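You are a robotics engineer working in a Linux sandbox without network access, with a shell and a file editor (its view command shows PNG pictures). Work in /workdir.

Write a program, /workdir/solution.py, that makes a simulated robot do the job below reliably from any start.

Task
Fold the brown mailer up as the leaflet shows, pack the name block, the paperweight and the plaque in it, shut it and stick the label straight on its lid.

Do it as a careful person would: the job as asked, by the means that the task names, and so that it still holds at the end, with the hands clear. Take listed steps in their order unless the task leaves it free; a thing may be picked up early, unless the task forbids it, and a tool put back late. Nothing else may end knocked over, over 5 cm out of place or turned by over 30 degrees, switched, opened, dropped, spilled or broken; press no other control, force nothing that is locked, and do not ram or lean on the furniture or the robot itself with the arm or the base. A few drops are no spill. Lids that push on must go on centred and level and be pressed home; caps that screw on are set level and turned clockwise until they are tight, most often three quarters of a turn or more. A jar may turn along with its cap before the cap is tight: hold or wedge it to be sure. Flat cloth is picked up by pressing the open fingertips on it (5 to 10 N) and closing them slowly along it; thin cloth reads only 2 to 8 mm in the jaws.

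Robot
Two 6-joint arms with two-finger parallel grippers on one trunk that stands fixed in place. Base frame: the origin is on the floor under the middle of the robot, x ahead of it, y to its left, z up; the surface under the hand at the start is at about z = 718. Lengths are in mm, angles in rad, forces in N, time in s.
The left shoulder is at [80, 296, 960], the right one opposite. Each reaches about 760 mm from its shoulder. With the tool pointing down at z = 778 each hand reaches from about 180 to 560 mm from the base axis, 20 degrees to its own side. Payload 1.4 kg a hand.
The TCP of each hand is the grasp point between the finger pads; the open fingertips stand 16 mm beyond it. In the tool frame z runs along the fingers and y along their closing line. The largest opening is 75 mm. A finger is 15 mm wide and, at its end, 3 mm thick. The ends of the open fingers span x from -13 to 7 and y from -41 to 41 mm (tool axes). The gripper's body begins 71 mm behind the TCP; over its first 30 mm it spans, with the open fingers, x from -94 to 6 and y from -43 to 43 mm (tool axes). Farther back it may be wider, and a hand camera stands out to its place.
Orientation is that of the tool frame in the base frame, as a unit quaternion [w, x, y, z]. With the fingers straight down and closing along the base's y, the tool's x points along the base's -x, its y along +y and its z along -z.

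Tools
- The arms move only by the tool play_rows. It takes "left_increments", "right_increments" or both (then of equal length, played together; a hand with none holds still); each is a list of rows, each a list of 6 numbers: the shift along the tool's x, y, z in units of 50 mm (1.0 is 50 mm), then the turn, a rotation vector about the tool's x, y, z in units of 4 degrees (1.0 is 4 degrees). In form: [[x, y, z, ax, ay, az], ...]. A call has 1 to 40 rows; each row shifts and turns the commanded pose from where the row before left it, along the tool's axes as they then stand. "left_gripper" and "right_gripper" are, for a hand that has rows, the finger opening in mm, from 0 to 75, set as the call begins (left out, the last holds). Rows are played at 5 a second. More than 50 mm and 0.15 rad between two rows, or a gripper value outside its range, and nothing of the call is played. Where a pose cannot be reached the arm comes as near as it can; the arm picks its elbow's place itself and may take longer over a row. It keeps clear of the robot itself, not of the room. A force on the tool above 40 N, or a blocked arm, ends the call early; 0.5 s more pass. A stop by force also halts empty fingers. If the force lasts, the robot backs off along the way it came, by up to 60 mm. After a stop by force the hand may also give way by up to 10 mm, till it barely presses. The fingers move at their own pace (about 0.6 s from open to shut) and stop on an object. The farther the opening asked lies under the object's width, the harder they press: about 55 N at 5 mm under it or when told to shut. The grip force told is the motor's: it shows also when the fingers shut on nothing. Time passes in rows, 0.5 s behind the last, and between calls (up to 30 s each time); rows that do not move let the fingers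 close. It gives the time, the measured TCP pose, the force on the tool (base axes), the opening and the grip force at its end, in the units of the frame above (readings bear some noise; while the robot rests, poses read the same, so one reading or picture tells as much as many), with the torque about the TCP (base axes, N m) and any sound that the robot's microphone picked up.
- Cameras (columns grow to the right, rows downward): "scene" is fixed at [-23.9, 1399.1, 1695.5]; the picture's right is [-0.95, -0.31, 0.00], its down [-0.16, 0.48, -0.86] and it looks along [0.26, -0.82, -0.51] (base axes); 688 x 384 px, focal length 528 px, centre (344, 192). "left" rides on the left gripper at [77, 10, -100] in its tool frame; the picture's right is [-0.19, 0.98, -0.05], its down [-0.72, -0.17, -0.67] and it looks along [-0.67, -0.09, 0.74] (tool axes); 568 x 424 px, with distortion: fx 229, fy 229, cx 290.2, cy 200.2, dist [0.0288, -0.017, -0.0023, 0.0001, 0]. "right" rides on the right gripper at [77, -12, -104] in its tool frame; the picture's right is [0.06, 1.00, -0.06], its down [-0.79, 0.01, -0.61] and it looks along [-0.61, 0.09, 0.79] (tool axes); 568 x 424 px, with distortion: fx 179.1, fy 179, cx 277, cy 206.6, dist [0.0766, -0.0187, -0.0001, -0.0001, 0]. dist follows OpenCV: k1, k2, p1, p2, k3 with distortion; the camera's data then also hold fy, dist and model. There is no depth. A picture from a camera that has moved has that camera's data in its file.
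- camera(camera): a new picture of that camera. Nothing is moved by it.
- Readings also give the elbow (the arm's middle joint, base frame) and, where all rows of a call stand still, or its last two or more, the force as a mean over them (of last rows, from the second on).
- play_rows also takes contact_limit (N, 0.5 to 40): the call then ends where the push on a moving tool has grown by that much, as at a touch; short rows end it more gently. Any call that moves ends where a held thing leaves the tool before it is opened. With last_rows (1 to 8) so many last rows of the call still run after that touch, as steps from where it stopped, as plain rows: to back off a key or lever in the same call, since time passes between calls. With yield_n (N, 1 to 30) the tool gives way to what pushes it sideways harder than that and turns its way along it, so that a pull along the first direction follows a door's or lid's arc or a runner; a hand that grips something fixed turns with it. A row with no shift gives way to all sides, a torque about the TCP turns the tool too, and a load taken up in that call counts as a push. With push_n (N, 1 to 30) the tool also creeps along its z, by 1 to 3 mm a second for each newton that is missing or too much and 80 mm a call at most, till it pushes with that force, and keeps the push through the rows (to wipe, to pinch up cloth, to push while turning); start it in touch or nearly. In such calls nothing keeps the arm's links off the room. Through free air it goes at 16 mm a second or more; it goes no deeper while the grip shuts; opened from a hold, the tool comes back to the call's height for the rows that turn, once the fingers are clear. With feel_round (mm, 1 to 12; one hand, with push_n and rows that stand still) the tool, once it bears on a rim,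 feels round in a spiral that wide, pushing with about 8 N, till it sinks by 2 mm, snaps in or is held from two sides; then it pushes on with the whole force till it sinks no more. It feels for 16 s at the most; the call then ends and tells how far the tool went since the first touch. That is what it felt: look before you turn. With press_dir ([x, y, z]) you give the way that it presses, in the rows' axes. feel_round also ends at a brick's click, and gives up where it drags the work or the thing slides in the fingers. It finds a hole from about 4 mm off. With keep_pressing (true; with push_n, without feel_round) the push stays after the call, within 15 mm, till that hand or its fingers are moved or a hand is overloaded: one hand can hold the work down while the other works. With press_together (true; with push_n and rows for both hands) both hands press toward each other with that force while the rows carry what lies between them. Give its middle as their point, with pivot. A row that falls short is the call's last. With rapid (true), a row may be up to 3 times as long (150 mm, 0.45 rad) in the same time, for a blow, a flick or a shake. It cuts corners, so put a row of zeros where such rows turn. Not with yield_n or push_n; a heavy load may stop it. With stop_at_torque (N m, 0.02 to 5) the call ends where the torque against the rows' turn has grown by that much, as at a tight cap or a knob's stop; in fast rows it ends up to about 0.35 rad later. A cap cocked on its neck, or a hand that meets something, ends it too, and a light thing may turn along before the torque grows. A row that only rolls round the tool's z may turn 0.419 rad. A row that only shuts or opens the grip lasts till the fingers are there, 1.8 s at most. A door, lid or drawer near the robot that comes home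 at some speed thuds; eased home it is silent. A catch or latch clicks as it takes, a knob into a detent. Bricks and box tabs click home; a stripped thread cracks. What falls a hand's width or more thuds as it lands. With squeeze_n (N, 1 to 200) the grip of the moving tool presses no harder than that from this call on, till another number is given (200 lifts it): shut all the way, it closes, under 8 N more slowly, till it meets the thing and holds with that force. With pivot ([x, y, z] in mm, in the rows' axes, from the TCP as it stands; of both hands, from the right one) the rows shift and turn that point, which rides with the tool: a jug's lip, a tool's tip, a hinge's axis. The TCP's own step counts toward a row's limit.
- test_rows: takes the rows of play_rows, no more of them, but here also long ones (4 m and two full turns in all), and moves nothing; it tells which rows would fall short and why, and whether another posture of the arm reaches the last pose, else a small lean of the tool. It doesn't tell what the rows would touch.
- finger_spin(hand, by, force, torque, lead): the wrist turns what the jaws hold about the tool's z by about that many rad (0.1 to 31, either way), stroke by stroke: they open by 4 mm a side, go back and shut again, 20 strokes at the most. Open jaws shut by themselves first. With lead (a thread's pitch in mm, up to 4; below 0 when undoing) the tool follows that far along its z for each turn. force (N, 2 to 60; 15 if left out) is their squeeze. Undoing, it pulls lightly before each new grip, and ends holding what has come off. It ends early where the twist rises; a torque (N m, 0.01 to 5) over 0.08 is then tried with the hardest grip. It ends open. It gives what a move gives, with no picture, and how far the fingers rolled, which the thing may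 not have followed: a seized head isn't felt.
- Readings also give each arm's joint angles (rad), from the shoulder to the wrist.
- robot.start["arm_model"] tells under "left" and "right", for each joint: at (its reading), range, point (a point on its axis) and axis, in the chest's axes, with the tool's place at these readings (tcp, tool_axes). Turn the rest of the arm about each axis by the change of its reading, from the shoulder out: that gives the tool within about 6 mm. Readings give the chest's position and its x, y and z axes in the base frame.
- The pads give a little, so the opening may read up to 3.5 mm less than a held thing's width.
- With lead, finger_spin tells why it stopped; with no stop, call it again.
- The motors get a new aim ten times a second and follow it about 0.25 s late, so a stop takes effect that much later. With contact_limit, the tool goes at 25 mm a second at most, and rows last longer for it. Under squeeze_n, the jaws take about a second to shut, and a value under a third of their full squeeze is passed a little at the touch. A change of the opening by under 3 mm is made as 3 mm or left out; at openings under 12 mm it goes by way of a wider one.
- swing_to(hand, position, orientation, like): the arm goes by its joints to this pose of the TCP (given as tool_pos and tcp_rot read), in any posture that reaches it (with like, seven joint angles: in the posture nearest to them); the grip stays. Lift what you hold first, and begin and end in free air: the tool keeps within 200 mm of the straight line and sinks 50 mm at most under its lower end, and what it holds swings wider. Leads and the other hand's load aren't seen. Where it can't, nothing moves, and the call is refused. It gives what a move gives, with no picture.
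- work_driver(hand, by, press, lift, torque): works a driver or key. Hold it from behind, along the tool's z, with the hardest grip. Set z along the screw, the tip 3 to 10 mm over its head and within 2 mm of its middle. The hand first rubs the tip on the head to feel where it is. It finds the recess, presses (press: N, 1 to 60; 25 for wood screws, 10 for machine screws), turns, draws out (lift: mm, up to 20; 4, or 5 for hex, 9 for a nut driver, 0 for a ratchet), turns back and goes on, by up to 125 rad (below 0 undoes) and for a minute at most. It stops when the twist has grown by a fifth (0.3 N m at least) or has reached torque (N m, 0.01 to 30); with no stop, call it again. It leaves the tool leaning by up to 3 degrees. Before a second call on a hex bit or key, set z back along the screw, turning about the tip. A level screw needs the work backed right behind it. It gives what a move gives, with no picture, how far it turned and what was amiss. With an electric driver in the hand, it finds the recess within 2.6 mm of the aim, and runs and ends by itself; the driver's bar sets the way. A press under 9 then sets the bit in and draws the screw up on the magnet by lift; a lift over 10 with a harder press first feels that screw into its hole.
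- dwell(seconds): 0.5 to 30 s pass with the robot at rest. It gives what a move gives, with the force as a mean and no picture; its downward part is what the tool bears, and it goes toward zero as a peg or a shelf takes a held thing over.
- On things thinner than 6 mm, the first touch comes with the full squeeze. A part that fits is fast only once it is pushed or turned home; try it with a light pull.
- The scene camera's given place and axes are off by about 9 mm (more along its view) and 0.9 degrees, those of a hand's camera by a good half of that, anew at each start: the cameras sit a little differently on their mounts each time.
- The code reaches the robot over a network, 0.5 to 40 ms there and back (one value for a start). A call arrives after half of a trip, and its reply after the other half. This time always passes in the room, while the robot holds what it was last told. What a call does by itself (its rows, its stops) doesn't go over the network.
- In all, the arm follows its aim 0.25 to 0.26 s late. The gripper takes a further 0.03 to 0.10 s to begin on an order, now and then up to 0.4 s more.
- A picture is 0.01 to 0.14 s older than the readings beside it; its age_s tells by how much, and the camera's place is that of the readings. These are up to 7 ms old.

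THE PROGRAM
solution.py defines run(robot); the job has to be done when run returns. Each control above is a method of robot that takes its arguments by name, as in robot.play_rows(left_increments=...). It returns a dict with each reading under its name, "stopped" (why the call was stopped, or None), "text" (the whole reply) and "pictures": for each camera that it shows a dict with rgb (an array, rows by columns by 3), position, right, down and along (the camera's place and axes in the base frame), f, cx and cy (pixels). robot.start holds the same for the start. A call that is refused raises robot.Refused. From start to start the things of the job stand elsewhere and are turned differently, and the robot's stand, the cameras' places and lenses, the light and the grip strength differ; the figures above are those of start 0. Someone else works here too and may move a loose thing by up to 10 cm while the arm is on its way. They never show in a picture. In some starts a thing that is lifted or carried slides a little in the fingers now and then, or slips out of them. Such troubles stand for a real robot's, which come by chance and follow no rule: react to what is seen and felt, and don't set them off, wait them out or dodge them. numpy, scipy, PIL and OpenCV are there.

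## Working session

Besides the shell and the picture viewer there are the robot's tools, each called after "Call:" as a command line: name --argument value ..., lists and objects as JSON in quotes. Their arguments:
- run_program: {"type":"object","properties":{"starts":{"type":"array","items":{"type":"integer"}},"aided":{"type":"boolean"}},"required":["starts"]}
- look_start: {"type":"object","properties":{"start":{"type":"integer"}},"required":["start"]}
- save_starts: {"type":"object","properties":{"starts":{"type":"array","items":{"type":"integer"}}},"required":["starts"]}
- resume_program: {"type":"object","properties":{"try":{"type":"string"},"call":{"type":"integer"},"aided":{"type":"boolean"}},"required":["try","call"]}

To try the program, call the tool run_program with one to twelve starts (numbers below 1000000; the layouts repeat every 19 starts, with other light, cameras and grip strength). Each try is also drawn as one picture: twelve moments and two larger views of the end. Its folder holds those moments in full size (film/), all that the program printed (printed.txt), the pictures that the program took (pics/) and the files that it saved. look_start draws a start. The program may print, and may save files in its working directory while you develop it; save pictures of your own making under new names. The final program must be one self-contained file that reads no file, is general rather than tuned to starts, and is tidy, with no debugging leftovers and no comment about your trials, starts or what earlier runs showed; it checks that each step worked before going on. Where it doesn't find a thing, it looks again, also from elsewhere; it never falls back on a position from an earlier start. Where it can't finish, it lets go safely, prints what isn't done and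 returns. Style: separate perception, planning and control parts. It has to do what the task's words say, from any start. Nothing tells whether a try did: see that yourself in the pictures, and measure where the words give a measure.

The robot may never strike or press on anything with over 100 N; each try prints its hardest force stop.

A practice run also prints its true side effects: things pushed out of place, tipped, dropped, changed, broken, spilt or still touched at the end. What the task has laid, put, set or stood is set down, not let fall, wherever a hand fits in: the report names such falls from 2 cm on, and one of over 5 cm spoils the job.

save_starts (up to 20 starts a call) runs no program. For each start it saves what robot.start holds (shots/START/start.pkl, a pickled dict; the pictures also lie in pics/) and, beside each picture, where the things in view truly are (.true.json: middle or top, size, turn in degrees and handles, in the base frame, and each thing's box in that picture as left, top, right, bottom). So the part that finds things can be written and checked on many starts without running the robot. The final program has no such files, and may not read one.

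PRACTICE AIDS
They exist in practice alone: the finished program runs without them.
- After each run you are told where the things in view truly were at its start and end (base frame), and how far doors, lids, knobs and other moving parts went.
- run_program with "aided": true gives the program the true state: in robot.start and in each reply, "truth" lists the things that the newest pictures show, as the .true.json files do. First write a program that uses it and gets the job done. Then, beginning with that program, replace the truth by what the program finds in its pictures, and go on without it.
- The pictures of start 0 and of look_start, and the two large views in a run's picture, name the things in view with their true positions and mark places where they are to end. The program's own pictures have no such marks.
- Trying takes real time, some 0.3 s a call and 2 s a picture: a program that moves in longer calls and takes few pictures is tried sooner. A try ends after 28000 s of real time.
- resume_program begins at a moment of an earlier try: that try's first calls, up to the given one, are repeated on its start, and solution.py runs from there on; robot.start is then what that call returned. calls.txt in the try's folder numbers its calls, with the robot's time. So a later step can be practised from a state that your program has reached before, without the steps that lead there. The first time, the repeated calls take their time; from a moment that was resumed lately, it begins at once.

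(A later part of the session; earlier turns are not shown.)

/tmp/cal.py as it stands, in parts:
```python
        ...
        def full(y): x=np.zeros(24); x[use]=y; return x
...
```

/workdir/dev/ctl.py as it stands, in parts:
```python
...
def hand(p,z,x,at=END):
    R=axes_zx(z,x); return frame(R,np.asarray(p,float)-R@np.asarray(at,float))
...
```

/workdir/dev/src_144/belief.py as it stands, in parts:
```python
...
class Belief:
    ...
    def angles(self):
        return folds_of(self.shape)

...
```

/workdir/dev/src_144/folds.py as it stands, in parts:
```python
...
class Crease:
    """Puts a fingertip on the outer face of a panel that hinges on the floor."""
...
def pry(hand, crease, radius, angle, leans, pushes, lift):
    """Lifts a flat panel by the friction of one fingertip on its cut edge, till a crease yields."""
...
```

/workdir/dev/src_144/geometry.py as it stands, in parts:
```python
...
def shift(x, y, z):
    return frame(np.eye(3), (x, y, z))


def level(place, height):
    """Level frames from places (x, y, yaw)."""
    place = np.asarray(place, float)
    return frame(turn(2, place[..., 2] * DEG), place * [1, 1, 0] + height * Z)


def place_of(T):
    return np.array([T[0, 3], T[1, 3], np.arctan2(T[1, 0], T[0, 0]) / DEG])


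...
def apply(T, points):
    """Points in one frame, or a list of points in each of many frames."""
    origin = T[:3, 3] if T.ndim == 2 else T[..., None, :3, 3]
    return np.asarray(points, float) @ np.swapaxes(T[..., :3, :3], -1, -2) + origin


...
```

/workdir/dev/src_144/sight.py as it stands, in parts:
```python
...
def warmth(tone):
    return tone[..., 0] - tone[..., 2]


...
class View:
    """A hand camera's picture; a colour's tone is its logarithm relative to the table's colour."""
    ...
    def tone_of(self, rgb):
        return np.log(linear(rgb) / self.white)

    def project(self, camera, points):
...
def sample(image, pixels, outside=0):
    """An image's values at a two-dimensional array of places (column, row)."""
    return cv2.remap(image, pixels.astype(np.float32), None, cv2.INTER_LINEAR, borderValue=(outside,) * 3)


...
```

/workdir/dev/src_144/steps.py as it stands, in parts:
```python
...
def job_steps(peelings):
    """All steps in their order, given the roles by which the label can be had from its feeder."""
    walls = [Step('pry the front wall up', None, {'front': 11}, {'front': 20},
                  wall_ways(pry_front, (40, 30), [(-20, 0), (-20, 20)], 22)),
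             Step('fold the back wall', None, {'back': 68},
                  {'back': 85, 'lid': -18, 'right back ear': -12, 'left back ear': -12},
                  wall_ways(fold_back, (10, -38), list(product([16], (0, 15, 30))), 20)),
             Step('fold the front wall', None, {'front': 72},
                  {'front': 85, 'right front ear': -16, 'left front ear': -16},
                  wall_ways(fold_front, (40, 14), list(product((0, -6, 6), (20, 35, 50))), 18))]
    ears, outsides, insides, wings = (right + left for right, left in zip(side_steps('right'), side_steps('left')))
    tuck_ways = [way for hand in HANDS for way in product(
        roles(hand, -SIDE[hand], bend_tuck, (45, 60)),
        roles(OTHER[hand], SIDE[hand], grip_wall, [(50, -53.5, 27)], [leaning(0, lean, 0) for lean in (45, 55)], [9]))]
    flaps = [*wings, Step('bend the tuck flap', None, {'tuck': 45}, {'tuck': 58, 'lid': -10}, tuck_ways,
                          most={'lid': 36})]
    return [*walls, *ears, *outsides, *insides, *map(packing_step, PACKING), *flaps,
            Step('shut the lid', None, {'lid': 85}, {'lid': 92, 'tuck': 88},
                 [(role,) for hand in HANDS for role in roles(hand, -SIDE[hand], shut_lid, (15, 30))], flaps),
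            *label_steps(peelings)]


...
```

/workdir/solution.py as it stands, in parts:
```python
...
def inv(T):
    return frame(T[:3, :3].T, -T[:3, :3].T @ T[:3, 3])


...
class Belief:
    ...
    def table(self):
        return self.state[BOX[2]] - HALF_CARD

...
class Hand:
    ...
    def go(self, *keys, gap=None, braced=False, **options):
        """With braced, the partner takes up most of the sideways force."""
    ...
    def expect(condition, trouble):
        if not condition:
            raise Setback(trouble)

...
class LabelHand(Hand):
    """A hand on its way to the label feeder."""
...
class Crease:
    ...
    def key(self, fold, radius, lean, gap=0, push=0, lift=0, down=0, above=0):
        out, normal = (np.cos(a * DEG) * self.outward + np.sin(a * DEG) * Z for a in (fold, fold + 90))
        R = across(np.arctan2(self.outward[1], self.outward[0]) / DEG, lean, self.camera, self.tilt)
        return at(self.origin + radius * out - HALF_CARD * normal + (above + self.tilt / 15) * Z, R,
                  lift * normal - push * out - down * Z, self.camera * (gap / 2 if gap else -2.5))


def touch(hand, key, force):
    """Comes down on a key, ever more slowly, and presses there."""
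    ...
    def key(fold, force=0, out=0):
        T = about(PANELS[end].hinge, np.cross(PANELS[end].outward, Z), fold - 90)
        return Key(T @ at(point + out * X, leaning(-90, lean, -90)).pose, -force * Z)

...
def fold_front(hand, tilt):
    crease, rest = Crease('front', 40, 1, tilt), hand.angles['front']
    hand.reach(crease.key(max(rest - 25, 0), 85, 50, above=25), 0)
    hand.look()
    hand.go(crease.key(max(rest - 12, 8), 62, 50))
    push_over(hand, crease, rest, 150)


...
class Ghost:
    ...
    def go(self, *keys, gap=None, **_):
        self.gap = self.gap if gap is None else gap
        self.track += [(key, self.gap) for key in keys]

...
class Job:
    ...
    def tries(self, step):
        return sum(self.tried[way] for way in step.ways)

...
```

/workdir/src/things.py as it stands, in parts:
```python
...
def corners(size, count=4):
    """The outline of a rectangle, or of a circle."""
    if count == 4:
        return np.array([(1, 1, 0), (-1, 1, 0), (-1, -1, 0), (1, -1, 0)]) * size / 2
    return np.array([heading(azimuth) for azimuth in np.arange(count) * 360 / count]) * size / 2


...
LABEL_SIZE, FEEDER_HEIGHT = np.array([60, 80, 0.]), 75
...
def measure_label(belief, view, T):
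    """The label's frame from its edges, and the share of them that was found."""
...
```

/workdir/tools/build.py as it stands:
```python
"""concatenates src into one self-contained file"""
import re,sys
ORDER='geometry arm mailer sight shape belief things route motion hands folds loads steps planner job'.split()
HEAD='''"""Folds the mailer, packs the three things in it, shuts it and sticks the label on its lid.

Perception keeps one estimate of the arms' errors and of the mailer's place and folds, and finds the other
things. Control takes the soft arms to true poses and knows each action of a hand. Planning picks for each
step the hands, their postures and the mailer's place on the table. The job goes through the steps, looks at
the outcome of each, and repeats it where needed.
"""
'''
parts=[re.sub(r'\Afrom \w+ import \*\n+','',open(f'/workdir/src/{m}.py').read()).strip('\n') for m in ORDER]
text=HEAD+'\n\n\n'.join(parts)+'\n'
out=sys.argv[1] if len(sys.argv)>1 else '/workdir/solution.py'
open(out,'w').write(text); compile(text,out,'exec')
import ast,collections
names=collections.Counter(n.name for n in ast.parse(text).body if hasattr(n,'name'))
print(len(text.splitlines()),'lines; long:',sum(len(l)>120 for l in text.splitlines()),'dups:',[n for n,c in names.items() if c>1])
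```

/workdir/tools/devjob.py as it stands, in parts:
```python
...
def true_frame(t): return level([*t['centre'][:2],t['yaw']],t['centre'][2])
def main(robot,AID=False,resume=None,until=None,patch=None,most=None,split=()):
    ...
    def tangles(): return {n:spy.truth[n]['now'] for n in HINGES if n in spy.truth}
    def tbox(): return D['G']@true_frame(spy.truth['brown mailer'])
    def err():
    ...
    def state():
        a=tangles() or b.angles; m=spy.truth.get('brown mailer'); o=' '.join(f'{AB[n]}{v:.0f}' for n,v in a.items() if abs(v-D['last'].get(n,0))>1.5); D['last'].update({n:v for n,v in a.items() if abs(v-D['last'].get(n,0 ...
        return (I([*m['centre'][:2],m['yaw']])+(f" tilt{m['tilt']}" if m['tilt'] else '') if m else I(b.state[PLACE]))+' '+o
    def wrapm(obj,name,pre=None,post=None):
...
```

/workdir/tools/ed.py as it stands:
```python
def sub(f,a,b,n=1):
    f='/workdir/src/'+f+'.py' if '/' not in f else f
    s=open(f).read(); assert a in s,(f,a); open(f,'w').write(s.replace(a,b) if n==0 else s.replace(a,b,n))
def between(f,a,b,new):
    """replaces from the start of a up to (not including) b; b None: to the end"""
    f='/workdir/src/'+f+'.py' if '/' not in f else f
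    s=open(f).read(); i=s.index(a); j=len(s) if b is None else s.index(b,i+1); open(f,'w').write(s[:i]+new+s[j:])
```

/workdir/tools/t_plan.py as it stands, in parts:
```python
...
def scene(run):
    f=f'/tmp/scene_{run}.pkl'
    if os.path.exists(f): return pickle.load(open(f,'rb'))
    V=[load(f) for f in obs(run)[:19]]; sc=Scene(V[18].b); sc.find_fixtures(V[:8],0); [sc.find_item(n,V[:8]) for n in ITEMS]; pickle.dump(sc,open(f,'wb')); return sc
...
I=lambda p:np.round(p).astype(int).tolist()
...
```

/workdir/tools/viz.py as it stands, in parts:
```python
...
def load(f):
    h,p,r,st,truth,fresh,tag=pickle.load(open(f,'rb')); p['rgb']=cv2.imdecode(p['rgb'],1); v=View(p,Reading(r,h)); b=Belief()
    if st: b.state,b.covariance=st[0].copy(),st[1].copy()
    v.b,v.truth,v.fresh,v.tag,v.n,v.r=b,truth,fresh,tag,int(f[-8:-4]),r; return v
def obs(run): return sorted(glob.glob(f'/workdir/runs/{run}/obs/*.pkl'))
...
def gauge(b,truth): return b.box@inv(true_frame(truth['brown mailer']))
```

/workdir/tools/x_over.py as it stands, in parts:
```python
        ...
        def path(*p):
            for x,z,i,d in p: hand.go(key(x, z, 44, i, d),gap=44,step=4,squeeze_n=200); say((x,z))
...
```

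```bash
cd /workdir && export OMP_NUM_THREADS=1; cat > tools/t_lab2.py <<'E'
import sys,json; sys.path.insert(0,'/workdir/tools')
from t_plan import *
from types import SimpleNamespace as NS
import things
def view(run,n):
    f=glob.glob(f'/workdir/runs/{run}/pics/{n:03d}_[lr]*.png')[0]; p=json.load(open(f[:-3]+'json')); p['rgb']=cv2.imread(f)[...,::-1]
    return View(p,NS(hand='right',pose=np.eye(4)))
if __name__=='__main__':
  B=NS(camera=lambda v:v.mount); ims=[]
  for n in (1089,1092,1115,1137):
    v=view('145_start617',n); T=level([108,-501,-112],789)
    best=max((measure_label(B,v,T@shift(x,y,z)) for x in(-10,0,10) for y in (0,) for z in (-10,0,10)),key=lambda f:f[1])
    px=v.project(v.mount,apply(best[0],corners(LABEL_SIZE-6)))[None]
    print(n,v.white,best[1],place_of(best[0]),best[0][2,3],sample(v.rgb,px)[0].tolist(),np.round(warmth(sample(v.tone,px)),2).tolist(),round(float(warmth(v.tone_of(np.full(3,255.)))),2))
E
python tools/t_lab2.py; sed -n 75,121p src/sight.py
```

```text
1089 [1.9 1.4 1.2] 0.8243243243243243 [ 100.2 -504.8 -115. ] 794.1340765800478 [[143.978515625, 122.978515625, 103.20703125], [238.8125, 211.140625, 193.3125], [254.375, 246.22265625, 233.22265625], [255.0, 255.0, 253.0]] [[-0.019999999552965164, 0.0, -0.1899999976158142, -0.4099999964237213]] -0.44
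1092 [2.1 1.5 1.3] 0.13513513513513514 [ 105.8 -515.   -62.7] 775.0845913340828 [[255.0, 255.0, 253.009765625], [254.8173828125, 227.6298828125, 219.28125], [57.1513671875, 49.6611328125, 44.6875], [203.08984375, 180.3564453125, 170.3564453125]] [[-0.4399999976158142, -0.10000000149011612, -0.23999999463558197, -0.1899999976158142]] -0.48
1115 [1.6 1.3 1.1] 0.2702702702702703 [ 103.5 -501.4 -114.6] 798.793248116017 [[255.0, 253.3515625, 252.578125], [255.0, 255.0, 254.44921875], [255.0, 253.1875, 251.58984375], [253.6875, 249.6875, 247.09375]] [[-0.36000001430511475, -0.4000000059604645, -0.3700000047683716, -0.33000001311302185]] -0.41
1137 [1.9 1.4 1.2] 0.16216216216216217 [  90.1 -517.7 -111.1] 794.6270169797524 [[110.05078125, 105.0, 108.05078125], [255.0, 254.912109375, 254.71875], [11.78125, 9.0009765625, 6.9384765625], [205.75, 181.375, 163.375]] [[-0.4399999976158142, -0.46000000834465027, -0.12999999523162842, -0.07000000029802322]] -0.46
    along = (normals[:, ::-1] * [-1, 1])[:, None]
    profile = np.mean([sample(view.rgb, line + k * along) for k in (-1, 0, 1)], 0)
    x = np.linspace(-half, half, 4 * half + 1) + widths[:, None] / 2
    face, beyond = special.ndtr(-x), special.ndtr(x - widths[:, None])
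    basis = np.stack([face + .4 * (1 - face - beyond), beyond], 1)
    windows = np.lib.stride_tricks.sliding_window_view(profile, 4 * half + 1, 1)
    colours = windows @ np.linalg.pinv(basis)[:, None]
    misfit = (((windows - colours @ basis[:, None]) ** 2).mean((2, 3)) + 2) / (windows.var(3).mean(2) + 2)
    return steps[2 * half:-2 * half], misfit, view.tone_of(colours[..., 0]), view.tone_of(colours[..., 1])


def best_edges(offsets, misfit, allowed):
    """The offset of the best allowed edge on each line, and whether it is a clear one."""
    best = np.where(allowed, misfit, 9).argmin(1)
    lines, inner = np.arange(len(best)), np.clip(best, 1, len(offsets) - 2)
    before, here, after = (misfit[lines, inner + k] for k in (-1, 0, 1))
    between = np.clip(.5 * (before - after) / np.maximum(before - 2 * here + after, 1e-9), -1, 1)
    return offsets[inner] + between / 2, (best == inner) & allowed[lines, best] & (here < .3)


def find_fingertip(view, mount, side):
    """The pixel of a finger's end, where it stands out against a bright ground."""
    sheet = grid([5], np.arange(-22, 22, .25) + side * (view.reading.gap / 2 + 1), np.arange(-12, 36, .25))
    sheet = sheet[0].swapaxes(0, 1)
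    grey = cv2.GaussianBlur(sample(view.rgb, view.project(mount, sheet)).mean(-1), (0, 0), 1)
    dark = np.percentile(grey[:40], 5)
    ground = cv2.morphologyEx(cv2.GaussianBlur(grey, (0, 0), 3), cv2.MORPH_CLOSE, np.ones((1, 101)))
    parts = ndimage.label(grey < (dark + ground) / 2)[0]
    if np.percentile(ground[60:], 10) < dark + 45 or not parts[20].any():
        return None
    finger = parts == np.bincount(parts[20][parts[20] > 0]).argmax()
    end = np.flatnonzero(finger.sum(1) >= 3).max(initial=0)
    if not 40 < end < len(grey) - 8 or not 8 < finger[end - 12].sum() < 36:
        return None
    rows = np.arange(end - 20, end - 3)
    middle = np.polyfit(rows, [sheet[row, finger[row], 1].mean() for row in rows], 1)
    return view.project(mount, np.array([5, np.polyval(middle, end), sheet[end, 0, 2]]))


def card_depth(frames, eye, points, own):
    """Where the rays to the points first meet another panel, as a share of the way (9: nowhere)."""
    panel_axes = frames[:, :3, :3].transpose(2, 0, 1)
    start, rays = dot(panel_axes, eye - frames[:, :3, 3])[..., None], panel_axes @ (points - eye).T
    share = -start[2] / (rays[2] + 1e-9)
    numbers = np.arange(len(NAMES))[:, None]
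    hits = (share > 0) & (panel_at(*start[:2] + rays[:2] * share) == numbers) & (numbers != own)
    return np.where(hits, share, 9).min(0)
```

```bash
cd /workdir && export OMP_NUM_THREADS=1; cat > tools/t_lab3.py <<'E'
import sys,json; sys.path.insert(0,'/workdir/tools')
from t_plan import *
for d in sorted(glob.glob('/workdir/runs/144_start*'))+sorted(glob.glob('/workdir/runs/13[0-5]_start*'))[:8]:
    run=d.split('/')[-1]; o=''
    for f in obs(run)[-26:]:
        h,p,r,st,truth,fresh,tag=pickle.load(open(f,'rb'))
        if not str(tag).startswith('label'): continue
        v=load(f); T=gauge(v.b,truth)@true_frame(truth['label']); F,s=measure_label(v.b,v,T); o+=f' {s:.2f}{I(np.r_[place_of(inv(T)@F),F[2,3]-T[2,3]])}'
    if o: print(run[4:],o.replace(', ',',')[:100])
E
python tools/t_lab3.py > /tmp/l_old.txt
cat > /tmp/e.py <<'E'
import sys; sys.path.insert(0,'/workdir/tools')
from ed import sub
sub('things','''def is_bright(tone):
    return (warmth(tone) < .35) & (tone[..., 1] > -.45)
''','''def is_glaring(tone):
    """As bright as the table in every colour; it may be overexposed, and then its hue tells nothing."""
    return tone.min(-1) > -.1


def is_bright(tone):
    return (warmth(tone) < .35) & (tone[..., 1] > -.45) | is_glaring(tone)
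''')
sub('things','''        return (abs(warmth(near)) < .3) & (near[..., 2] > far[..., 2] + .3)''','''        return ((abs(warmth(near)) < .3) | is_glaring(near)) & (near[..., 2] > far[..., 2] + .3)''')
sub('hands','''    """A hand on its way to the label feeder."""

    def __init__(self, eyes, name):
        super().__init__(eyes, name, origin=eyes.scene.label_frame)
''','''    """A hand on its way to the label feeder; a wary one goes on only if it sees the label from near by, too."""

    def __init__(self, eyes, name, wary):
        super().__init__(eyes, name, origin=eyes.scene.label_frame)
        self.wary = wary
''')
sub('hands',"self.expect(share > .3, 'the label has moved')","self.expect(share > .3 or not self.wary, 'the label has moved')")
sub('job',"hand = LabelHand(self.eyes, name)","hand = LabelHand(self.eyes, name, wary=self.tries(self.steps[0]) < 3)")
sub('folds','''def fold_front(hand, tilt):
    crease, rest''','''def fold_front(hand, tilt):
    """Pushes the front wall over; to get under a low one, the fingertips slide along the table."""
    crease, rest''')
sub('folds','''    hand.go(crease.key(max(rest - 12, 8), 62, 50))
''','''    if rest < 21:
        touch(hand, crease.key(0, 64, 50, above=2), 4)
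        hand.go(crease.key(0, 64, 50, above=2), crease.key(0, 54, 50, push=1, above=2),
                crease.key(0, 46, 50, push=2, above=3), hold=1)
    else:
        hand.go(crease.key(rest - 12, 62, 50))
''')
E
python /tmp/e.py && python tools/build.py; python tools/t_lab2.py | cut -c1-80; python tools/t_lab3.py > /tmp/l_new.txt; paste -d'|' /tmp/l_old.txt /tmp/l_new.txt | cut -c1-200; cat runs/144_start513/solution.py; grep -h -A1 "STEP 2" runs/144_start*/log.txt -B1 | grep "^=" | grep -oE " f[0-9]+" | tr -d '\n'
```

```text
2776 lines; long: 0 dups: []
1089 [1.9 1.4 1.2] 0.9459459459459459 [ 100.3 -504.8 -115. ] 793.9208032206435 [
1092 [2.1 1.5 1.3] 0.972972972972973 [ 103.7 -501.5 -114.6] 798.6037989954333 [[
1115 [1.6 1.3 1.1] 0.972972972972973 [ 104.1 -501.8 -114.7] 798.1754466976361 [[
1137 [1.9 1.4 1.2] 0.972972972972973 [ 103.6 -501.9 -114.7] 798.2736601521714 [[
start513  0.00[0,0,0,0] 0.00[0,0,0,0] 0.00[0,0,0,0] 0.00[0,0,0,0] 0.00[0,0,0,0] 0.00[0,0,0,0] 0.00[0,0,0,0] 0|start513  0.00[0,0,0,0] 0.00[0,0,0,0] 0.00[0,0,0,0] 0.00[0,0,0,0] 0.00[0,0,0,0] 0.00[0,0,0
start514  0.95[2,1,0,2] 0.97[1,0,0,4]|start514  0.95[2,1,0,2] 0.97[1,0,0,4]
start515  0.95[0,0,0,0] 0.93[0,-3,0,1]|start515  0.95[0,0,0,0] 0.93[0,-3,0,1]
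start516  0.95[-1,-3,-1,2] 0.93[0,-6,-1,3]|start516  0.95[-1,-3,-1,2] 0.93[0,-6,-1,3]
start517  1.00[1,0,0,1] 0.93[-1,-4,1,2]|start517  1.00[1,0,0,1] 0.93[-1,-4,1,2]
start518  0.88[-1,0,0,1] 0.93[0,-2,-1,1]|start518  0.88[-1,0,0,1] 0.93[0,-2,-1,1]
start519  0.95[2,-1,0,2] 1.00[1,-1,0,3]|start519  0.95[2,-1,0,2] 1.00[1,-1,0,3]
start520  0.95[0,-1,0,0] 0.95[2,-3,0,1]|start520  0.95[0,-1,0,0] 0.95[2,-3,0,1]
start521  0.99[1,-3,-1,1] 0.64[2,-7,-1,2]|start521  0.99[1,-3,-1,1] 0.92[3,-5,-1,1]
start524  0.95[-1,0,0,1] 0.92[-2,-3,0,2]|start524  0.95[-1,0,0,1] 0.92[-2,-3,0,2]
start527  0.95[0,0,0,1] 0.89[0,-3,0,2]|start527  0.95[0,0,0,1] 0.89[0,-3,0,2]
start534  0.95[0,0,0,1] 0.95[1,-2,0,0]|start534  0.95[0,0,0,1] 0.95[1,-2,0,0]
start97  0.95[-2,-3,0,2] 0.96[0,-6,-1,2]|start97  0.95[-2,-3,0,2] 0.96[0,-6,-1,2]
start104  0.95[0,2,0,-1] 0.96[0,3,0,1]|start104  0.95[0,2,0,-1] 0.96[0,3,0,1]
start116  0.95[-1,-1,0,2] 1.00[0,-3,0,2]|start116  0.95[-1,-1,0,2] 1.00[0,-3,0,2]
start89  0.97[-1,2,0,2] 0.92[-2,1,1,0]|start89  0.97[-1,2,0,2] 0.92[-2,1,1,0]
start128  0.96[-1,-4,-1,1] 0.92[0,-7,-1,2]|start128  0.96[-1,-4,-1,1] 0.92[0,-7,-1,2]
import sys; sys.path.insert(0,'/workdir/tools')
from devjob import main
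def run(robot): main(robot,most=4)
 f27 f26 f24 f26 f24 f24 f26 f24 f25 f25 f25 f25
```

```bash
cd /workdir && cat > solution.py <<'E'
import sys; sys.path.insert(0,'/workdir/tools')
from devjob import *
import steps
def pry_front(hand, tilt):
    crease = Crease('front', 40, 1, tilt)
    if hand.angles['front'] < 5:
        pry(hand, crease, 54, 30, (7, 7), (12, 14), 4)
    pry(hand, crease, 54, 41 + 6 * (hand.angles['front'] > 5), (18, 27), (9, 6), 3.5)
def patch(job,spy,L):
    m=[t for t in spy.robot.start['truth'] if t['name']=='brown mailer'][0]
    if abs(m['centre'][1]-165)>3: steps.pry_front=pry_front
def run(robot): main(robot,most=3,until='right front ear',patch=patch,split=('fold_front',))
E
grep -n "truth" tools/harness.py | cut -c1-200
```

```text
11:        s.robot=robot; s.start=s.r=robot.start; s.Refused=robot.Refused; s.n=n; s.truth={}; s.fresh={}; s.note(s.r); s.tag=''; s.belief=None; s.f=open('log.txt','w'); os.makedirs('obs',exist_ok=Tru
14:        if 'truth' in r: s.fresh={SHORT.get(t['name'][13:],t['name']):t for t in r['truth']}; s.truth.update(s.fresh)
18:            if 'clock' in r: s.r={k:v for k,v in r.items() if k not in('pictures','truth','text')}
24:                pickle.dump((h,p,s.r,b,s.truth,list(s.fresh),s.tag),open('obs/%04d.pkl'%s.n,'wb'))
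```

```bash
cd /workdir && python - <<'E'
s=open('solution.py').read()
s=s.replace("""    m=[t for t in spy.robot.start['truth'] if t['name']=='brown mailer'][0]
    if abs(m['centre'][1]-165)>3:""","""    m=spy.truth.get('brown mailer')
    if not m or abs(m['centre'][1]-165)>3:""")
open('solution.py','w').write(s)
E
cat solution.py | tail -4
```

```text
def patch(job,spy,L):
    m=spy.truth.get('brown mailer')
    if not m or abs(m['centre'][1]-165)>3: steps.pry_front=pry_front
def run(robot): main(robot,most=3,until='right front ear',patch=patch,split=('fold_front',))
```

Call:
run_program --starts '[610,611,613,615,616,520]' --aided true

```text
start 610: the program ran to its end; ended at 646 s after 244 calls; force stops 0; side effects: none; picture: runs/146_start610/film.png
truly, at the start (base frame, mm): brown mailer middle [346.0, 165.0, 723.0], turned -51.0 degrees; name block middle [196.0, 553.0, 731.0], turned 126.0 degrees; brown mailer inside top [349.0, 167.0, 725.0], turned -51.0 degrees; paperweight middle [304.0, 385.0, 730.0], turned -175.0 degrees; plaque middle [304.0, 564.0, 730.0], turned 176.0 degrees; label middle [355.0, -132.0, 797.0], turned -42.0 degrees; brown mailer front wall middle [283.0, 115.0, 723.0], turned to 0.0 degrees (shut 90.0, open 0.0); brown mailer right front ear middle [351.0, 31.0, 723.0], turned to -0.0 degrees (shut 90.0, open 0.0); label feeder middle [384.0, -100.0, 759.0], turned -42.0 degrees; brown mailer right outer wall middle [418.0, 74.0, 723.0], turned to -0.0 degrees (shut 90.0, open 0.0); brown mailer left front ear middle [216.0, 200.0, 723.0], turned to -0.0 degrees (shut 90.0, open 0.0); brown mailer right wall top middle [437.0, 50.0, 723.0], turned to 0.0 degrees (shut 90.0, open 0.0);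 brown mailer right inner wall middle [456.0, 26.0, 723.0], turned to 0.0 degrees (shut 90.0, open 0.0); brown mailer left outer wall middle [274.0, 256.0, 723.0], turned to -0.0 degrees (shut 90.0, open 0.0); brown mailer left inner wall middle [235.0, 303.0, 723.0], turned to 0.0 degrees (shut 90.0, open 0.0); brown mailer back wall middle [409.0, 215.0, 723.0], turned to -0.0 degrees (shut 90.0, open 0.0)
truly, at the end (base frame, mm): brown mailer middle [334.0, 256.0, 723.0], turned -11.0 degrees; name block middle [196.0, 553.0, 731.0], turned 126.0 degrees; brown mailer inside top [334.0, 260.0, 725.0], turned -11.0 degrees; paperweight middle [379.0, 504.0, 730.0], turned -105.0 degrees; plaque middle [304.0, 564.0, 730.0], turned 176.0 degrees; label middle [355.0, -132.0, 797.0], turned -42.0 degrees; brown mailer tuck flap middle [360.0, 397.0, 876.0], turned to -1.3 degrees (shut 90.0, open 0.0); brown mailer left lid wing middle [256.0, 368.0, 818.0], turned to 0.0 degrees (shut 90.0, open 0.0); brown mailer lid middle [351.0, 349.0, 818.0], turned to -31.0 degrees (shut 90.0, open 0.0); brown mailer left back ear middle [242.0, 343.0, 747.0], turned to -27.3 degrees (shut 90.0, open 0.0); brown mailer right lid wing middle [447.0, 332.0, 818.0], turned to 0.0 degrees (shut 90.0, open 0.0); brown mailer left front ear middle [217.0, 220.0, 749.0], turned to -0.8 degrees (shut 90.0, open 0.0); brown mailer left outer wall middle [220.0, 278.0, 723.0], turned to 0.0 degrees (shut 90.0, open 0.0); brown mailer left wall top middle [189.0, 283.0, 723.0], turned to 0.0 degrees (shut 90.0, open 0.0); brown mailer front wall middle [323.0, 200.0, 750.0], turned to 82.3 degrees (shut 90.0, open 0.0); brown mailer left inner wall middle [160.0, 289.0, 723.0], turned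 to -0.0 degrees (shut 90.0, open 0.0)
truly, parts that move: brown mailer front wall turns from 90 (shut) to 0 (open) degrees: 0 at the start, 0 to 138.3 on the way, 82.3 at the end; brown mailer right front ear turns from 90 (shut) to 0 (open) degrees: -0 at the start, -7.6 to -0 on the way, -0.8 at the end; brown mailer right outer wall turns from 90 (shut) to 0 (open) degrees: -0 at the start, -0 to 0.2 on the way, 0 at the end; brown mailer left front ear turns from 90 (shut) to 0 (open) degrees: -0 at the start, -0.8 to -0 on the way, -0.8 at the end; brown mailer right wall top turns from 90 (shut) to 0 (open) degrees: 0 at the start, -0.2 to 0 on the way, -0.1 at the end; brown mailer right inner wall turns from 90 (shut) to 0 (open) degrees: 0 at the start, 0 to 0.2 on the way, 0.1 at the end; brown mailer left outer wall turns from 90 (shut) to 0 (open) degrees: -0 at the start, -0 to 0.1 on the way, 0 at the end; brown mailer left inner wall turns from 90 (shut) to 0 (open) degrees: 0 at the start, 0 to 0 on the way, -0 at the end

start 611: the program ran to its end; ended at 437 s after 167 calls; force stops 0; side effects: none; picture: runs/146_start611/film.png
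truly, at the start (base frame, mm): brown mailer middle [435.0, -40.0, 731.0], turned -28.0 degrees; name block middle [375.0, 213.0, 738.0], turned 95.0 degrees; brown mailer inside top [437.0, -36.0, 732.0], turned -28.0 degrees; paperweight middle [597.0, 316.0, 737.0], turned -91.0 degrees; plaque middle [504.0, 346.0, 737.0], turned 166.0 degrees; label middle [477.0, -305.0, 805.0], turned -62.0 degrees; brown mailer left lid wing middle [424.0, 148.0, 731.0], turned to 0.0 degrees (shut 90.0, open 0.0); brown mailer left front ear middle [302.0, -60.0, 731.0], turned to -0.0 degrees (shut 90.0, open 0.0); brown mailer tuck flap middle [545.0, 169.0, 731.0], turned to -0.0 degrees (shut 90.0, open 0.0); brown mailer left back ear middle [376.0, 81.0, 731.0], turned to 0.0 degrees (shut 90.0, open 0.0); brown mailer left wall top middle [305.0, 29.0, 731.0], turned to 0.0 degrees (shut 90.0, open 0.0); brown mailer left outer wall middle [333.0, 14.0, 731.0], turned to -0.0 degrees (shut 90.0, open 0.0); brown mailer left inner wall middle [278.0, 43.0, 731.0], turned to 0.0 degrees (shut 90.0, open 0.0); brown mailer lid middle [510.0, 102.0, 731.0], turned to -0.0 degrees (shut 90.0, open 0.0); brown mailer front wall middle [398.0, -111.0, 731.0], turned to 0.0 degrees (shut 90.0, open 0.0); brown mailer back wall middle [473.0, 32.0, 731.0], turned to -0.0 degrees (shut 90.0, open 0.0)
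truly, at the end (base frame, mm): brown mailer middle [435.0, -38.0, 731.0], turned -28.0 degrees; name block middle [375.0, 213.0, 738.0], turned 95.0 degrees; brown mailer inside top [437.0, -35.0, 732.0], turned -28.0 degrees; paperweight middle [597.0, 316.0, 737.0], turned -91.0 degrees; plaque middle [504.0, 346.0, 737.0], turned 166.0 degrees; label middle [477.0, -305.0, 805.0], turned -62.0 degrees; brown mailer left lid wing middle [389.0, 82.0, 832.0], turned to -0.0 degrees (shut 90.0, open 0.0); label feeder middle [515.0, -284.0, 767.0], turned -62.0 degrees; brown mailer tuck flap middle [491.0, 69.0, 897.0], turned to -1.3 degrees (shut 90.0, open 0.0); brown mailer left back ear middle [369.0, 66.0, 756.0], turned to -14.2 degrees (shut 90.0, open 0.0); brown mailer front wall middle [410.0, -87.0, 758.0], turned to 87.6 degrees (shut 90.0, open 0.0); brown mailer left front ear middle [312.0, -42.0, 757.0], turned to -13.0 degrees (shut 90.0, open 0.0); brown mailer right front ear middle [503.0, -141.0, 757.0], turned to -13.0 degrees (shut 90.0, open 0.0); brown mailer left inner wall middle [278.0, 44.0, 731.0], turned to -0.0 degrees (shut 90.0, open 0.0); brown mailer lid middle [474.0, 36.0, 831.0], turned to -22.8 degrees (shut 90.0, open 0.0); brown mailer left wall top middle [305.0, 30.0, 731.0], turned to -0.0 degrees (shut 90.0, open 0.0)
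truly, parts that move: brown mailer left lid wing turns from 90 (shut) to 0 (open) degrees: 0 at the start, 0 to 0 on the way, -0 at the end; brown mailer left front ear turns from 90 (shut) to 0 (open) degrees: -0 at the start, -27.9 to -0 on the way, -13 at the end; brown mailer tuck flap turns from 90 (shut) to 0 (open) degrees: -0 at the start, -1.8 to 6.5 on the way, -1.3 at the end; brown mailer left back ear turns from 90 (shut) to 0 (open) degrees: 0 at the start, -28.9 to 0 on the way, -14.2 at the end; brown mailer left wall top turns from 90 (shut) to 0 (open) degrees: 0 at the start, 0 to 0 on the way, -0 at the end; brown mailer left outer wall turns from 90 (shut) to 0 (open) degrees: -0 at the start, -0 to 0.1 on the way, 0 at the end; brown mailer left inner wall turns from 90 (shut) to 0 (open) degrees: 0 at the start, 0 to 0 on the way, -0 at the end; brown mailer lid turns from 90 (shut) to 0 (open) degrees: -0 at the start, -45 to 35.4 on the way, -22.8 at the end

start 613: the program ran to its end; ended at 496 s after 188 calls; force stops 0; side effects: none; picture: runs/146_start613/film.png
truly, at the start (base frame, mm): brown mailer middle [424.0, 35.0, 727.0], turned -129.0 degrees; name block middle [550.0, 259.0, 735.0], turned -27.0 degrees; brown mailer inside top [427.0, 32.0, 729.0], turned -129.0 degrees; paperweight middle [452.0, 266.0, 734.0], turned 74.0 degrees; plaque middle [659.0, 201.0, 734.0], turned -131.0 degrees; label middle [504.0, -354.0, 801.0], turned -87.0 degrees; brown mailer left front ear middle [430.0, 169.0, 727.0], turned to -0.0 degrees (shut 90.0, open 0.0); brown mailer front wall middle [361.0, 85.0, 727.0], turned to 0.0 degrees (shut 90.0, open 0.0); brown mailer right inner wall middle [313.0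, -104.0, 727.0], turned to 0.0 degrees (shut 90.0, open 0.0); brown mailer right wall top middle [332.0, -80.0, 727.0], turned to 0.0 degrees (shut 90.0, open 0.0); brown mailer right front ear middle [294.0, 0.0, 727.0], turned to -0.0 degrees (shut 90.0, open 0.0); brown mailer left outer wall middle [497.0, 125.0, 727.0], turned to -0.0 degrees (shut 90.0, open 0.0); brown mailer right outer wall middle [352.0, -56.0, 727.0], turned to -0.0 degrees (shut 90.0, open 0.0); brown mailer left wall top middle [516.0, 149.0, 727.0], turned to 0.0 degrees (shut 90.0, open 0.0); brown mailer left inner wall middle [535.0, 173.0, 727.0], turned to 0.0 degrees (shut 90.0, open 0.0); brown mailer right back ear middle [419.0, -100.0, 727.0], turned to 0.0 degrees (shut 90.0, open 0.0)
truly, at the end (base frame, mm): brown mailer middle [369.0, 118.0, 727.0], turned -169.0 degrees; name block middle [550.0, 259.0, 735.0], turned -27.0 degrees; brown mailer inside top [370.0, 114.0, 729.0], turned -169.0 degrees; paperweight middle [452.0, 266.0, 734.0], turned 74.0 degrees; plaque middle [659.0, 201.0, 734.0], turned -131.0 degrees; label middle [504.0, -354.0, 801.0], turned -87.0 degrees; brown mailer right front ear middle [252.0, 158.0, 753.0], turned to -19.2 degrees (shut 90.0, open 0.0); brown mailer front wall middle [359.0, 171.0, 754.0], turned to 89.0 degrees (shut 90.0, open 0.0); brown mailer left front ear middle [462.0, 200.0, 753.0], turned to -19.2 degrees (shut 90.0, open 0.0); label feeder middle [547.0, -352.0, 763.0], turned -87.0 degrees; brown mailer right lid wing middle [290.0, 21.0, 830.0], turned to 0.1 degrees (shut 90.0, open 0.0); brown mailer tuck flap middle [391.0, 9.0, 898.0], turned to -1.4 degrees (shut 90.0, open 0.0); brown mailer lid middle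 [385.0, 40.0, 830.0], turned to -18.4 degrees (shut 90.0, open 0.0); brown mailer right outer wall middle [255.0, 95.0, 727.0], turned to 0.0 degrees (shut 90.0, open 0.0); brown mailer right wall top middle [225.0, 89.0, 727.0], turned to -0.0 degrees (shut 90.0, open 0.0); brown mailer right inner wall middle [195.0, 83.0, 727.0], turned to -0.0 degrees (shut 90.0, open 0.0)
truly, parts that move: brown mailer left front ear turns from 90 (shut) to 0 (open) degrees: -0 at the start, -38.1 to -0 on the way, -19.2 at the end; brown mailer front wall turns from 90 (shut) to 0 (open) degrees: 0 at the start, 0 to 149 on the way, 89 at the end; brown mailer right inner wall turns from 90 (shut) to 0 (open) degrees: 0 at the start, 0 to 0 on the way, -0 at the end; brown mailer right wall top turns from 90 (shut) to 0 (open) degrees: 0 at the start, 0 to 0 on the way, -0 at the end; brown mailer right front ear turns from 90 (shut) to 0 (open) degrees: -0 at the start, -38.1 to -0 on the way, -19.2 at the end; brown mailer left outer wall turns from 90 (shut) to 0 (open) degrees: -0 at the start, -0 to 0.1 on the way, 0 at the end; brown mailer right outer wall turns from 90 (shut) to 0 (open) degrees: -0 at the start, -0 to 0.1 on the way, 0 at the end; brown mailer left wall top turns from 90 (shut) to 0 (open) degrees: 0 at the start, 0 to 0 on the way, 0 at the end

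start 615: the program ran to its end; ended at 684 s after 259 calls; force stops 0; side effects: none; picture: runs/146_start615/film.png
truly, at the start (base frame, mm): brown mailer middle [394.0, 45.0, 721.0], turned -142.0 degrees; name block middle [310.0, 250.0, 729.0], turned 92.0 degrees; brown mailer inside top [396.0, 42.0, 723.0], turned -142.0 degrees; paperweight middle [392.0, 349.0, 728.0], turned -152.0 degrees; plaque middle [484.0, 423.0, 728.0], turned 45.0 degrees; label middle [491.0, -299.0, 795.0], turned -91.0 degrees; brown mailer front wall middle [344.0, 108.0, 721.0], turned to 0.0 degrees (shut 90.0, open 0.0); brown mailer left front ear middle [430.0, 174.0, 721.0], turned to -0.0 degrees (shut 90.0, open 0.0); brown mailer right front ear middle [259.0, 41.0, 721.0], turned to -0.0 degrees (shut 90.0, open 0.0); brown mailer left outer wall middle [485.0, 116.0, 721.0], turned to -0.0 degrees (shut 90.0, open 0.0); brown mailer left wall top middle [510.0, 135.0, 721.0], turned to 0.0 degrees (shut 90.0, open 0.0); label feeder middle [534.0, -300.0, 757.0], turned -91.0 degrees; brown mailer left inner wall middle [534.0, 154.0, 721.0], turned to 0.0 degrees (shut 90.0, open 0.0); brown mailer right outer wall middle [302.0, -26.0, 721.0], turned to -0.0 degrees (shut 90.0, open 0.0); brown mailer left back ear middle [528.0, 49.0, 721.0], turned to 0.0 degrees (shut 90.0, open 0.0); brown mailer back wall middle [444.0, -19.0, 721.0], turned to -0.0 degrees (shut 90.0, open 0.0)
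truly, at the end (base frame, mm): brown mailer middle [384.0, 1.0, 721.0], turned 173.0 degrees; name block middle [310.0, 250.0, 729.0], turned 92.0 degrees; brown mailer inside top [384.0, -3.0, 723.0], turned 173.0 degrees; paperweight middle [392.0, 349.0, 728.0], turned -152.0 degrees; plaque middle [484.0, 423.0, 728.0], turned 45.0 degrees; label middle [491.0, -299.0, 795.0], turned -91.0 degrees; brown mailer tuck flap middle [371.0, -106.0, 893.0], turned to 0.6 degrees (shut 90.0, open 0.0); brown mailer right lid wing middle [279.0, -64.0, 824.0], turned to 0.0 degrees (shut 90.0, open 0.0); brown mailer lid middle [375.0, -75.0, 824.0], turned to -22.2 degrees (shut 90.0, open 0.0); label feeder middle [534.0, -300.0, 757.0], turned -91.0 degrees; brown mailer left lid wing middle [471.0, -87.0, 824.0], turned to 0.0 degrees (shut 90.0, open 0.0); brown mailer right front ear middle [285.0, 74.0, 747.0], turned to -17.1 degrees (shut 90.0, open 0.0); brown mailer right back ear middle [271.0, -51.0, 747.0], turned to -27.1 degrees (shut 90.0, open 0.0); brown mailer back wall middle [378.0, -53.0, 749.0], turned to 87.9 degrees (shut 90.0, open 0.0); brown mailer front wall middle [390.0, 55.0, 748.0], turned to 88.5 degrees (shut 90.0, open 0.0); brown mailer left back ear middle [481.0, -76.0, 747.0], turned to -27.1 degrees (shut 90.0, open 0.0)
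truly, parts that move: brown mailer front wall turns from 90 (shut) to 0 (open) degrees: 0 at the start, 0 to 148.3 on the way, 88.5 at the end; brown mailer left front ear turns from 90 (shut) to 0 (open) degrees: -0 at the start, -34.9 to -0 on the way, -17.1 at the end; brown mailer right front ear turns from 90 (shut) to 0 (open) degrees: -0 at the start, -34.9 to -0 on the way, -17.1 at the end; brown mailer left outer wall turns from 90 (shut) to 0 (open) degrees: -0 at the start, -0 to -0 on the way, 0 at the end; brown mailer left wall top turns from 90 (shut) to 0 (open) degrees: 0 at the start, -0.2 to 0.3 on the way, 0.3 at the end; brown mailer left inner wall turns from 90 (shut) to 0 (open) degrees: 0 at the start, 0 to 0.2 on the way, 0.1 at the end; brown mailer right outer wall turns from 90 (shut) to 0 (open) degrees: -0 at the start, -0 to -0 on the way, 0 at the end; brown mailer left back ear turns from 90 (shut) to 0 (open) degrees: 0 at the start, -50.5 to 0.1 on the way, -27.1 at the end

start 616: the program ran to its end; ended at 523 s after 205 calls; force stops 0; side effects: none; picture: runs/146_start616/film.png
truly, at the start (base frame, mm): brown mailer middle [458.0, 58.0, 726.0], turned 168.0 degrees; name block middle [267.0, 302.0, 733.0], turned 65.0 degrees; brown mailer inside top [457.0, 54.0, 727.0], turned 168.0 degrees; paperweight middle [361.0, 422.0, 732.0], turned -68.0 degrees; plaque middle [478.0, 274.0, 732.0], turned -171.0 degrees; label middle [549.0, -261.0, 800.0], turned -78.0 degrees; brown mailer right front ear middle [368.0, 158.0, 726.0], turned to -0.0 degrees (shut 90.0, open 0.0); label feeder middle [591.0, -252.0, 762.0], turned -78.0 degrees; brown mailer tuck flap middle [410.0, -173.0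, 726.0], turned to -0.0 degrees (shut 90.0, open 0.0); brown mailer right inner wall middle [284.0, 94.0, 726.0], turned to 0.0 degrees (shut 90.0, open 0.0); brown mailer right wall top middle [314.0, 88.0, 726.0], turned to 0.0 degrees (shut 90.0, open 0.0); brown mailer front wall middle [474.0, 137.0, 726.0], turned to 0.0 degrees (shut 90.0, open 0.0); brown mailer right outer wall middle [344.0, 82.0, 726.0], turned to -0.0 degrees (shut 90.0, open 0.0); brown mailer lid middle [425.0, -99.0, 726.0], turned to -0.0 degrees (shut 90.0, open 0.0); brown mailer right back ear middle [335.0, 2.0, 726.0], turned to 0.0 degrees (shut 90.0, open 0.0); brown mailer left lid wing middle [520.0, -119.0, 726.0], turned to 0.0 degrees (shut 90.0, open 0.0)
truly, at the end (base frame, mm): brown mailer middle [458.0, 59.0, 726.0], turned 168.0 degrees; name block middle [267.0, 302.0, 733.0], turned 65.0 degrees; brown mailer inside top [457.0, 55.0, 727.0], turned 168.0 degrees; paperweight middle [361.0, 422.0, 732.0], turned -68.0 degrees; plaque middle [536.0, 473.0, 732.0], turned -59.0 degrees; label middle [549.0, -261.0, 800.0], turned -78.0 degrees; brown mailer right front ear middle [364.0, 139.0, 752.0], turned to -10.5 degrees (shut 90.0, open 0.0); brown mailer tuck flap middle [436.0, -47.0, 897.0], turned to -1.3 degrees (shut 90.0, open 0.0); brown mailer right inner wall middle [284.0, 95.0, 726.0], turned to -0.0 degrees (shut 90.0, open 0.0); brown mailer right wall top middle [314.0, 88.0, 726.0], turned to -0.0 degrees (shut 90.0, open 0.0); brown mailer right lid wing middle [347.0, 2.0, 829.0], turned to -0.0 degrees (shut 90.0, open 0.0); brown mailer right outer wall middle [344.0, 82.0, 726.0], turned to 0.0 degrees (shut 90.0, open 0.0); brown mailer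 front wall middle [469.0, 113.0, 753.0], turned to 86.4 degrees (shut 90.0, open 0.0); brown mailer lid middle [442.0, -17.0, 828.0], turned to -20.9 degrees (shut 90.0, open 0.0); label feeder middle [591.0, -252.0, 762.0], turned -78.0 degrees; brown mailer right back ear middle [341.0, 17.0, 751.0], turned to -23.4 degrees (shut 90.0, open 0.0)
truly, parts that move: brown mailer right front ear turns from 90 (shut) to 0 (open) degrees: -0 at the start, -24.1 to -0 on the way, -10.5 at the end; brown mailer tuck flap turns from 90 (shut) to 0 (open) degrees: -0 at the start, -1.4 to 6.3 on the way, -1.3 at the end; brown mailer right inner wall turns from 90 (shut) to 0 (open) degrees: 0 at the start, 0 to 0 on the way, -0 at the end; brown mailer right wall top turns from 90 (shut) to 0 (open) degrees: 0 at the start, 0 to 0 on the way, -0 at the end; brown mailer front wall turns from 90 (shut) to 0 (open) degrees: 0 at the start, 0 to 144.8 on the way, 86.4 at the end; brown mailer right outer wall turns from 90 (shut) to 0 (open) degrees: -0 at the start, -0 to 0.1 on the way, 0 at the end; brown mailer lid turns from 90 (shut) to 0 (open) degrees: -0 at the start, -41.6 to 32.4 on the way, -20.9 at the end; brown mailer right back ear turns from 90 (shut) to 0 (open) degrees: 0 at the start, -44.9 to 0 on the way, -23.4 at the end

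start 520: the program ran to its end; ended at 502 s after 191 calls; force stops 0; side effects: none; picture: runs/146_start520/film.png
truly, at the start (base frame, mm): brown mailer middle [394.0, 45.0, 721.0], turned -142.0 degrees; name block middle [310.0, 250.0, 729.0], turned 92.0 degrees; brown mailer inside top [396.0, 42.0, 723.0], turned -142.0 degrees; paperweight middle [392.0, 348.0, 728.0], turned -152.0 degrees; plaque middle [484.0, 423.0, 728.0], turned 45.0 degrees; label middle [491.0, -299.0, 795.0], turned -91.0 degrees; label feeder middle [534.0, -300.0, 757.0], turned -91.0 degrees; brown mailer left front ear middle [430.0, 174.0, 721.0], turned to -0.0 degrees (shut 90.0, open 0.0); brown mailer front wall middle [344.0, 108.0, 721.0], turned to 0.0 degrees (shut 90.0, open 0.0); brown mailer left outer wall middle [485.0, 116.0, 721.0], turned to -0.0 degrees (shut 90.0, open 0.0); brown mailer left wall top middle [510.0, 135.0, 721.0], turned to 0.0 degrees (shut 90.0, open 0.0); brown mailer left inner wall middle [534.0, 154.0, 721.0], turned to 0.0 degrees (shut 90.0, open 0.0); brown mailer right lid wing middle [416.0, -142.0, 721.0], turned to 0.0 degrees (shut 90.0, open 0.0); brown mailer right front ear middle [259.0, 41.0, 721.0], turned to -0.0 degrees (shut 90.0, open 0.0); brown mailer tuck flap middle [539.0, -142.0, 721.0], turned to -0.0 degrees (shut 90.0, open 0.0); brown mailer left back ear middle [528.0, 48.0, 721.0], turned to 0.0 degrees (shut 90.0, open 0.0)
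truly, at the end (base frame, mm): brown mailer middle [384.0, 21.0, 721.0], turned 175.0 degrees; name block middle [310.0, 250.0, 729.0], turned 92.0 degrees; brown mailer inside top [383.0, 17.0, 723.0], turned 175.0 degrees; paperweight middle [392.0, 348.0, 728.0], turned -152.0 degrees; plaque middle [484.0, 423.0, 728.0], turned 45.0 degrees; label middle [491.0, -299.0, 795.0], turned -91.0 degrees; brown mailer tuck flap middle [375.0, -87.0, 893.0], turned to -1.2 degrees (shut 90.0, open 0.0); brown mailer right lid wing middle [281.0, -49.0, 824.0], turned to 0.0 degrees (shut 90.0, open 0.0); brown mailer lid middle [377.0, -56.0, 824.0], turned to -21.1 degrees (shut 90.0, open 0.0); label feeder middle [534.0, -300.0, 757.0], turned -91.0 degrees; brown mailer right front ear middle [281.0, 89.0, 747.0], turned to -13.1 degrees (shut 90.0, open 0.0); brown mailer left lid wing middle [474.0, -64.0, 824.0], turned to -0.0 degrees (shut 90.0, open 0.0); brown mailer front wall middle [388.0, 75.0, 748.0], turned to 87.7 degrees (shut 90.0, open 0.0); brown mailer right back ear middle [273.0, -35.0, 747.0], turned to -24.5 degrees (shut 90.0, open 0.0); brown mailer back wall middle [379.0, -34.0, 749.0], turned to 87.3 degrees (shut 90.0, open 0.0); brown mailer right wall top middle [237.0, 33.0, 721.0], turned to -0.0 degrees (shut 90.0, open 0.0)
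truly, parts that move: brown mailer left front ear turns from 90 (shut) to 0 (open) degrees: -0 at the start, -27.9 to -0 on the way, -13.1 at the end; brown mailer front wall turns from 90 (shut) to 0 (open) degrees: 0 at the start, 0 to 146.8 on the way, 87.7 at the end; brown mailer left outer wall turns from 90 (shut) to 0 (open) degrees: -0 at the start, -0 to -0 on the way, 0 at the end; brown mailer left wall top turns from 90 (shut) to 0 (open) degrees: 0 at the start, -0.2 to 0 on the way, -0.2 at the end; brown mailer left inner wall turns from 90 (shut) to 0 (open) degrees: 0 at the start, 0 to 0.2 on the way, 0.2 at the end; brown mailer right lid wing turns from 90 (shut) to 0 (open) degrees: 0 at the start, 0 to 0 on the way, 0 at the end; brown mailer right front ear turns from 90 (shut) to 0 (open) degrees: -0 at the start, -27.9 to -0 on the way, -13.1 at the end; brown mailer tuck flap turns from 90 (shut) to 0 (open) degrees: -0 at the start, -1.2 to 6.1 on the way, -1.2 at the end
```

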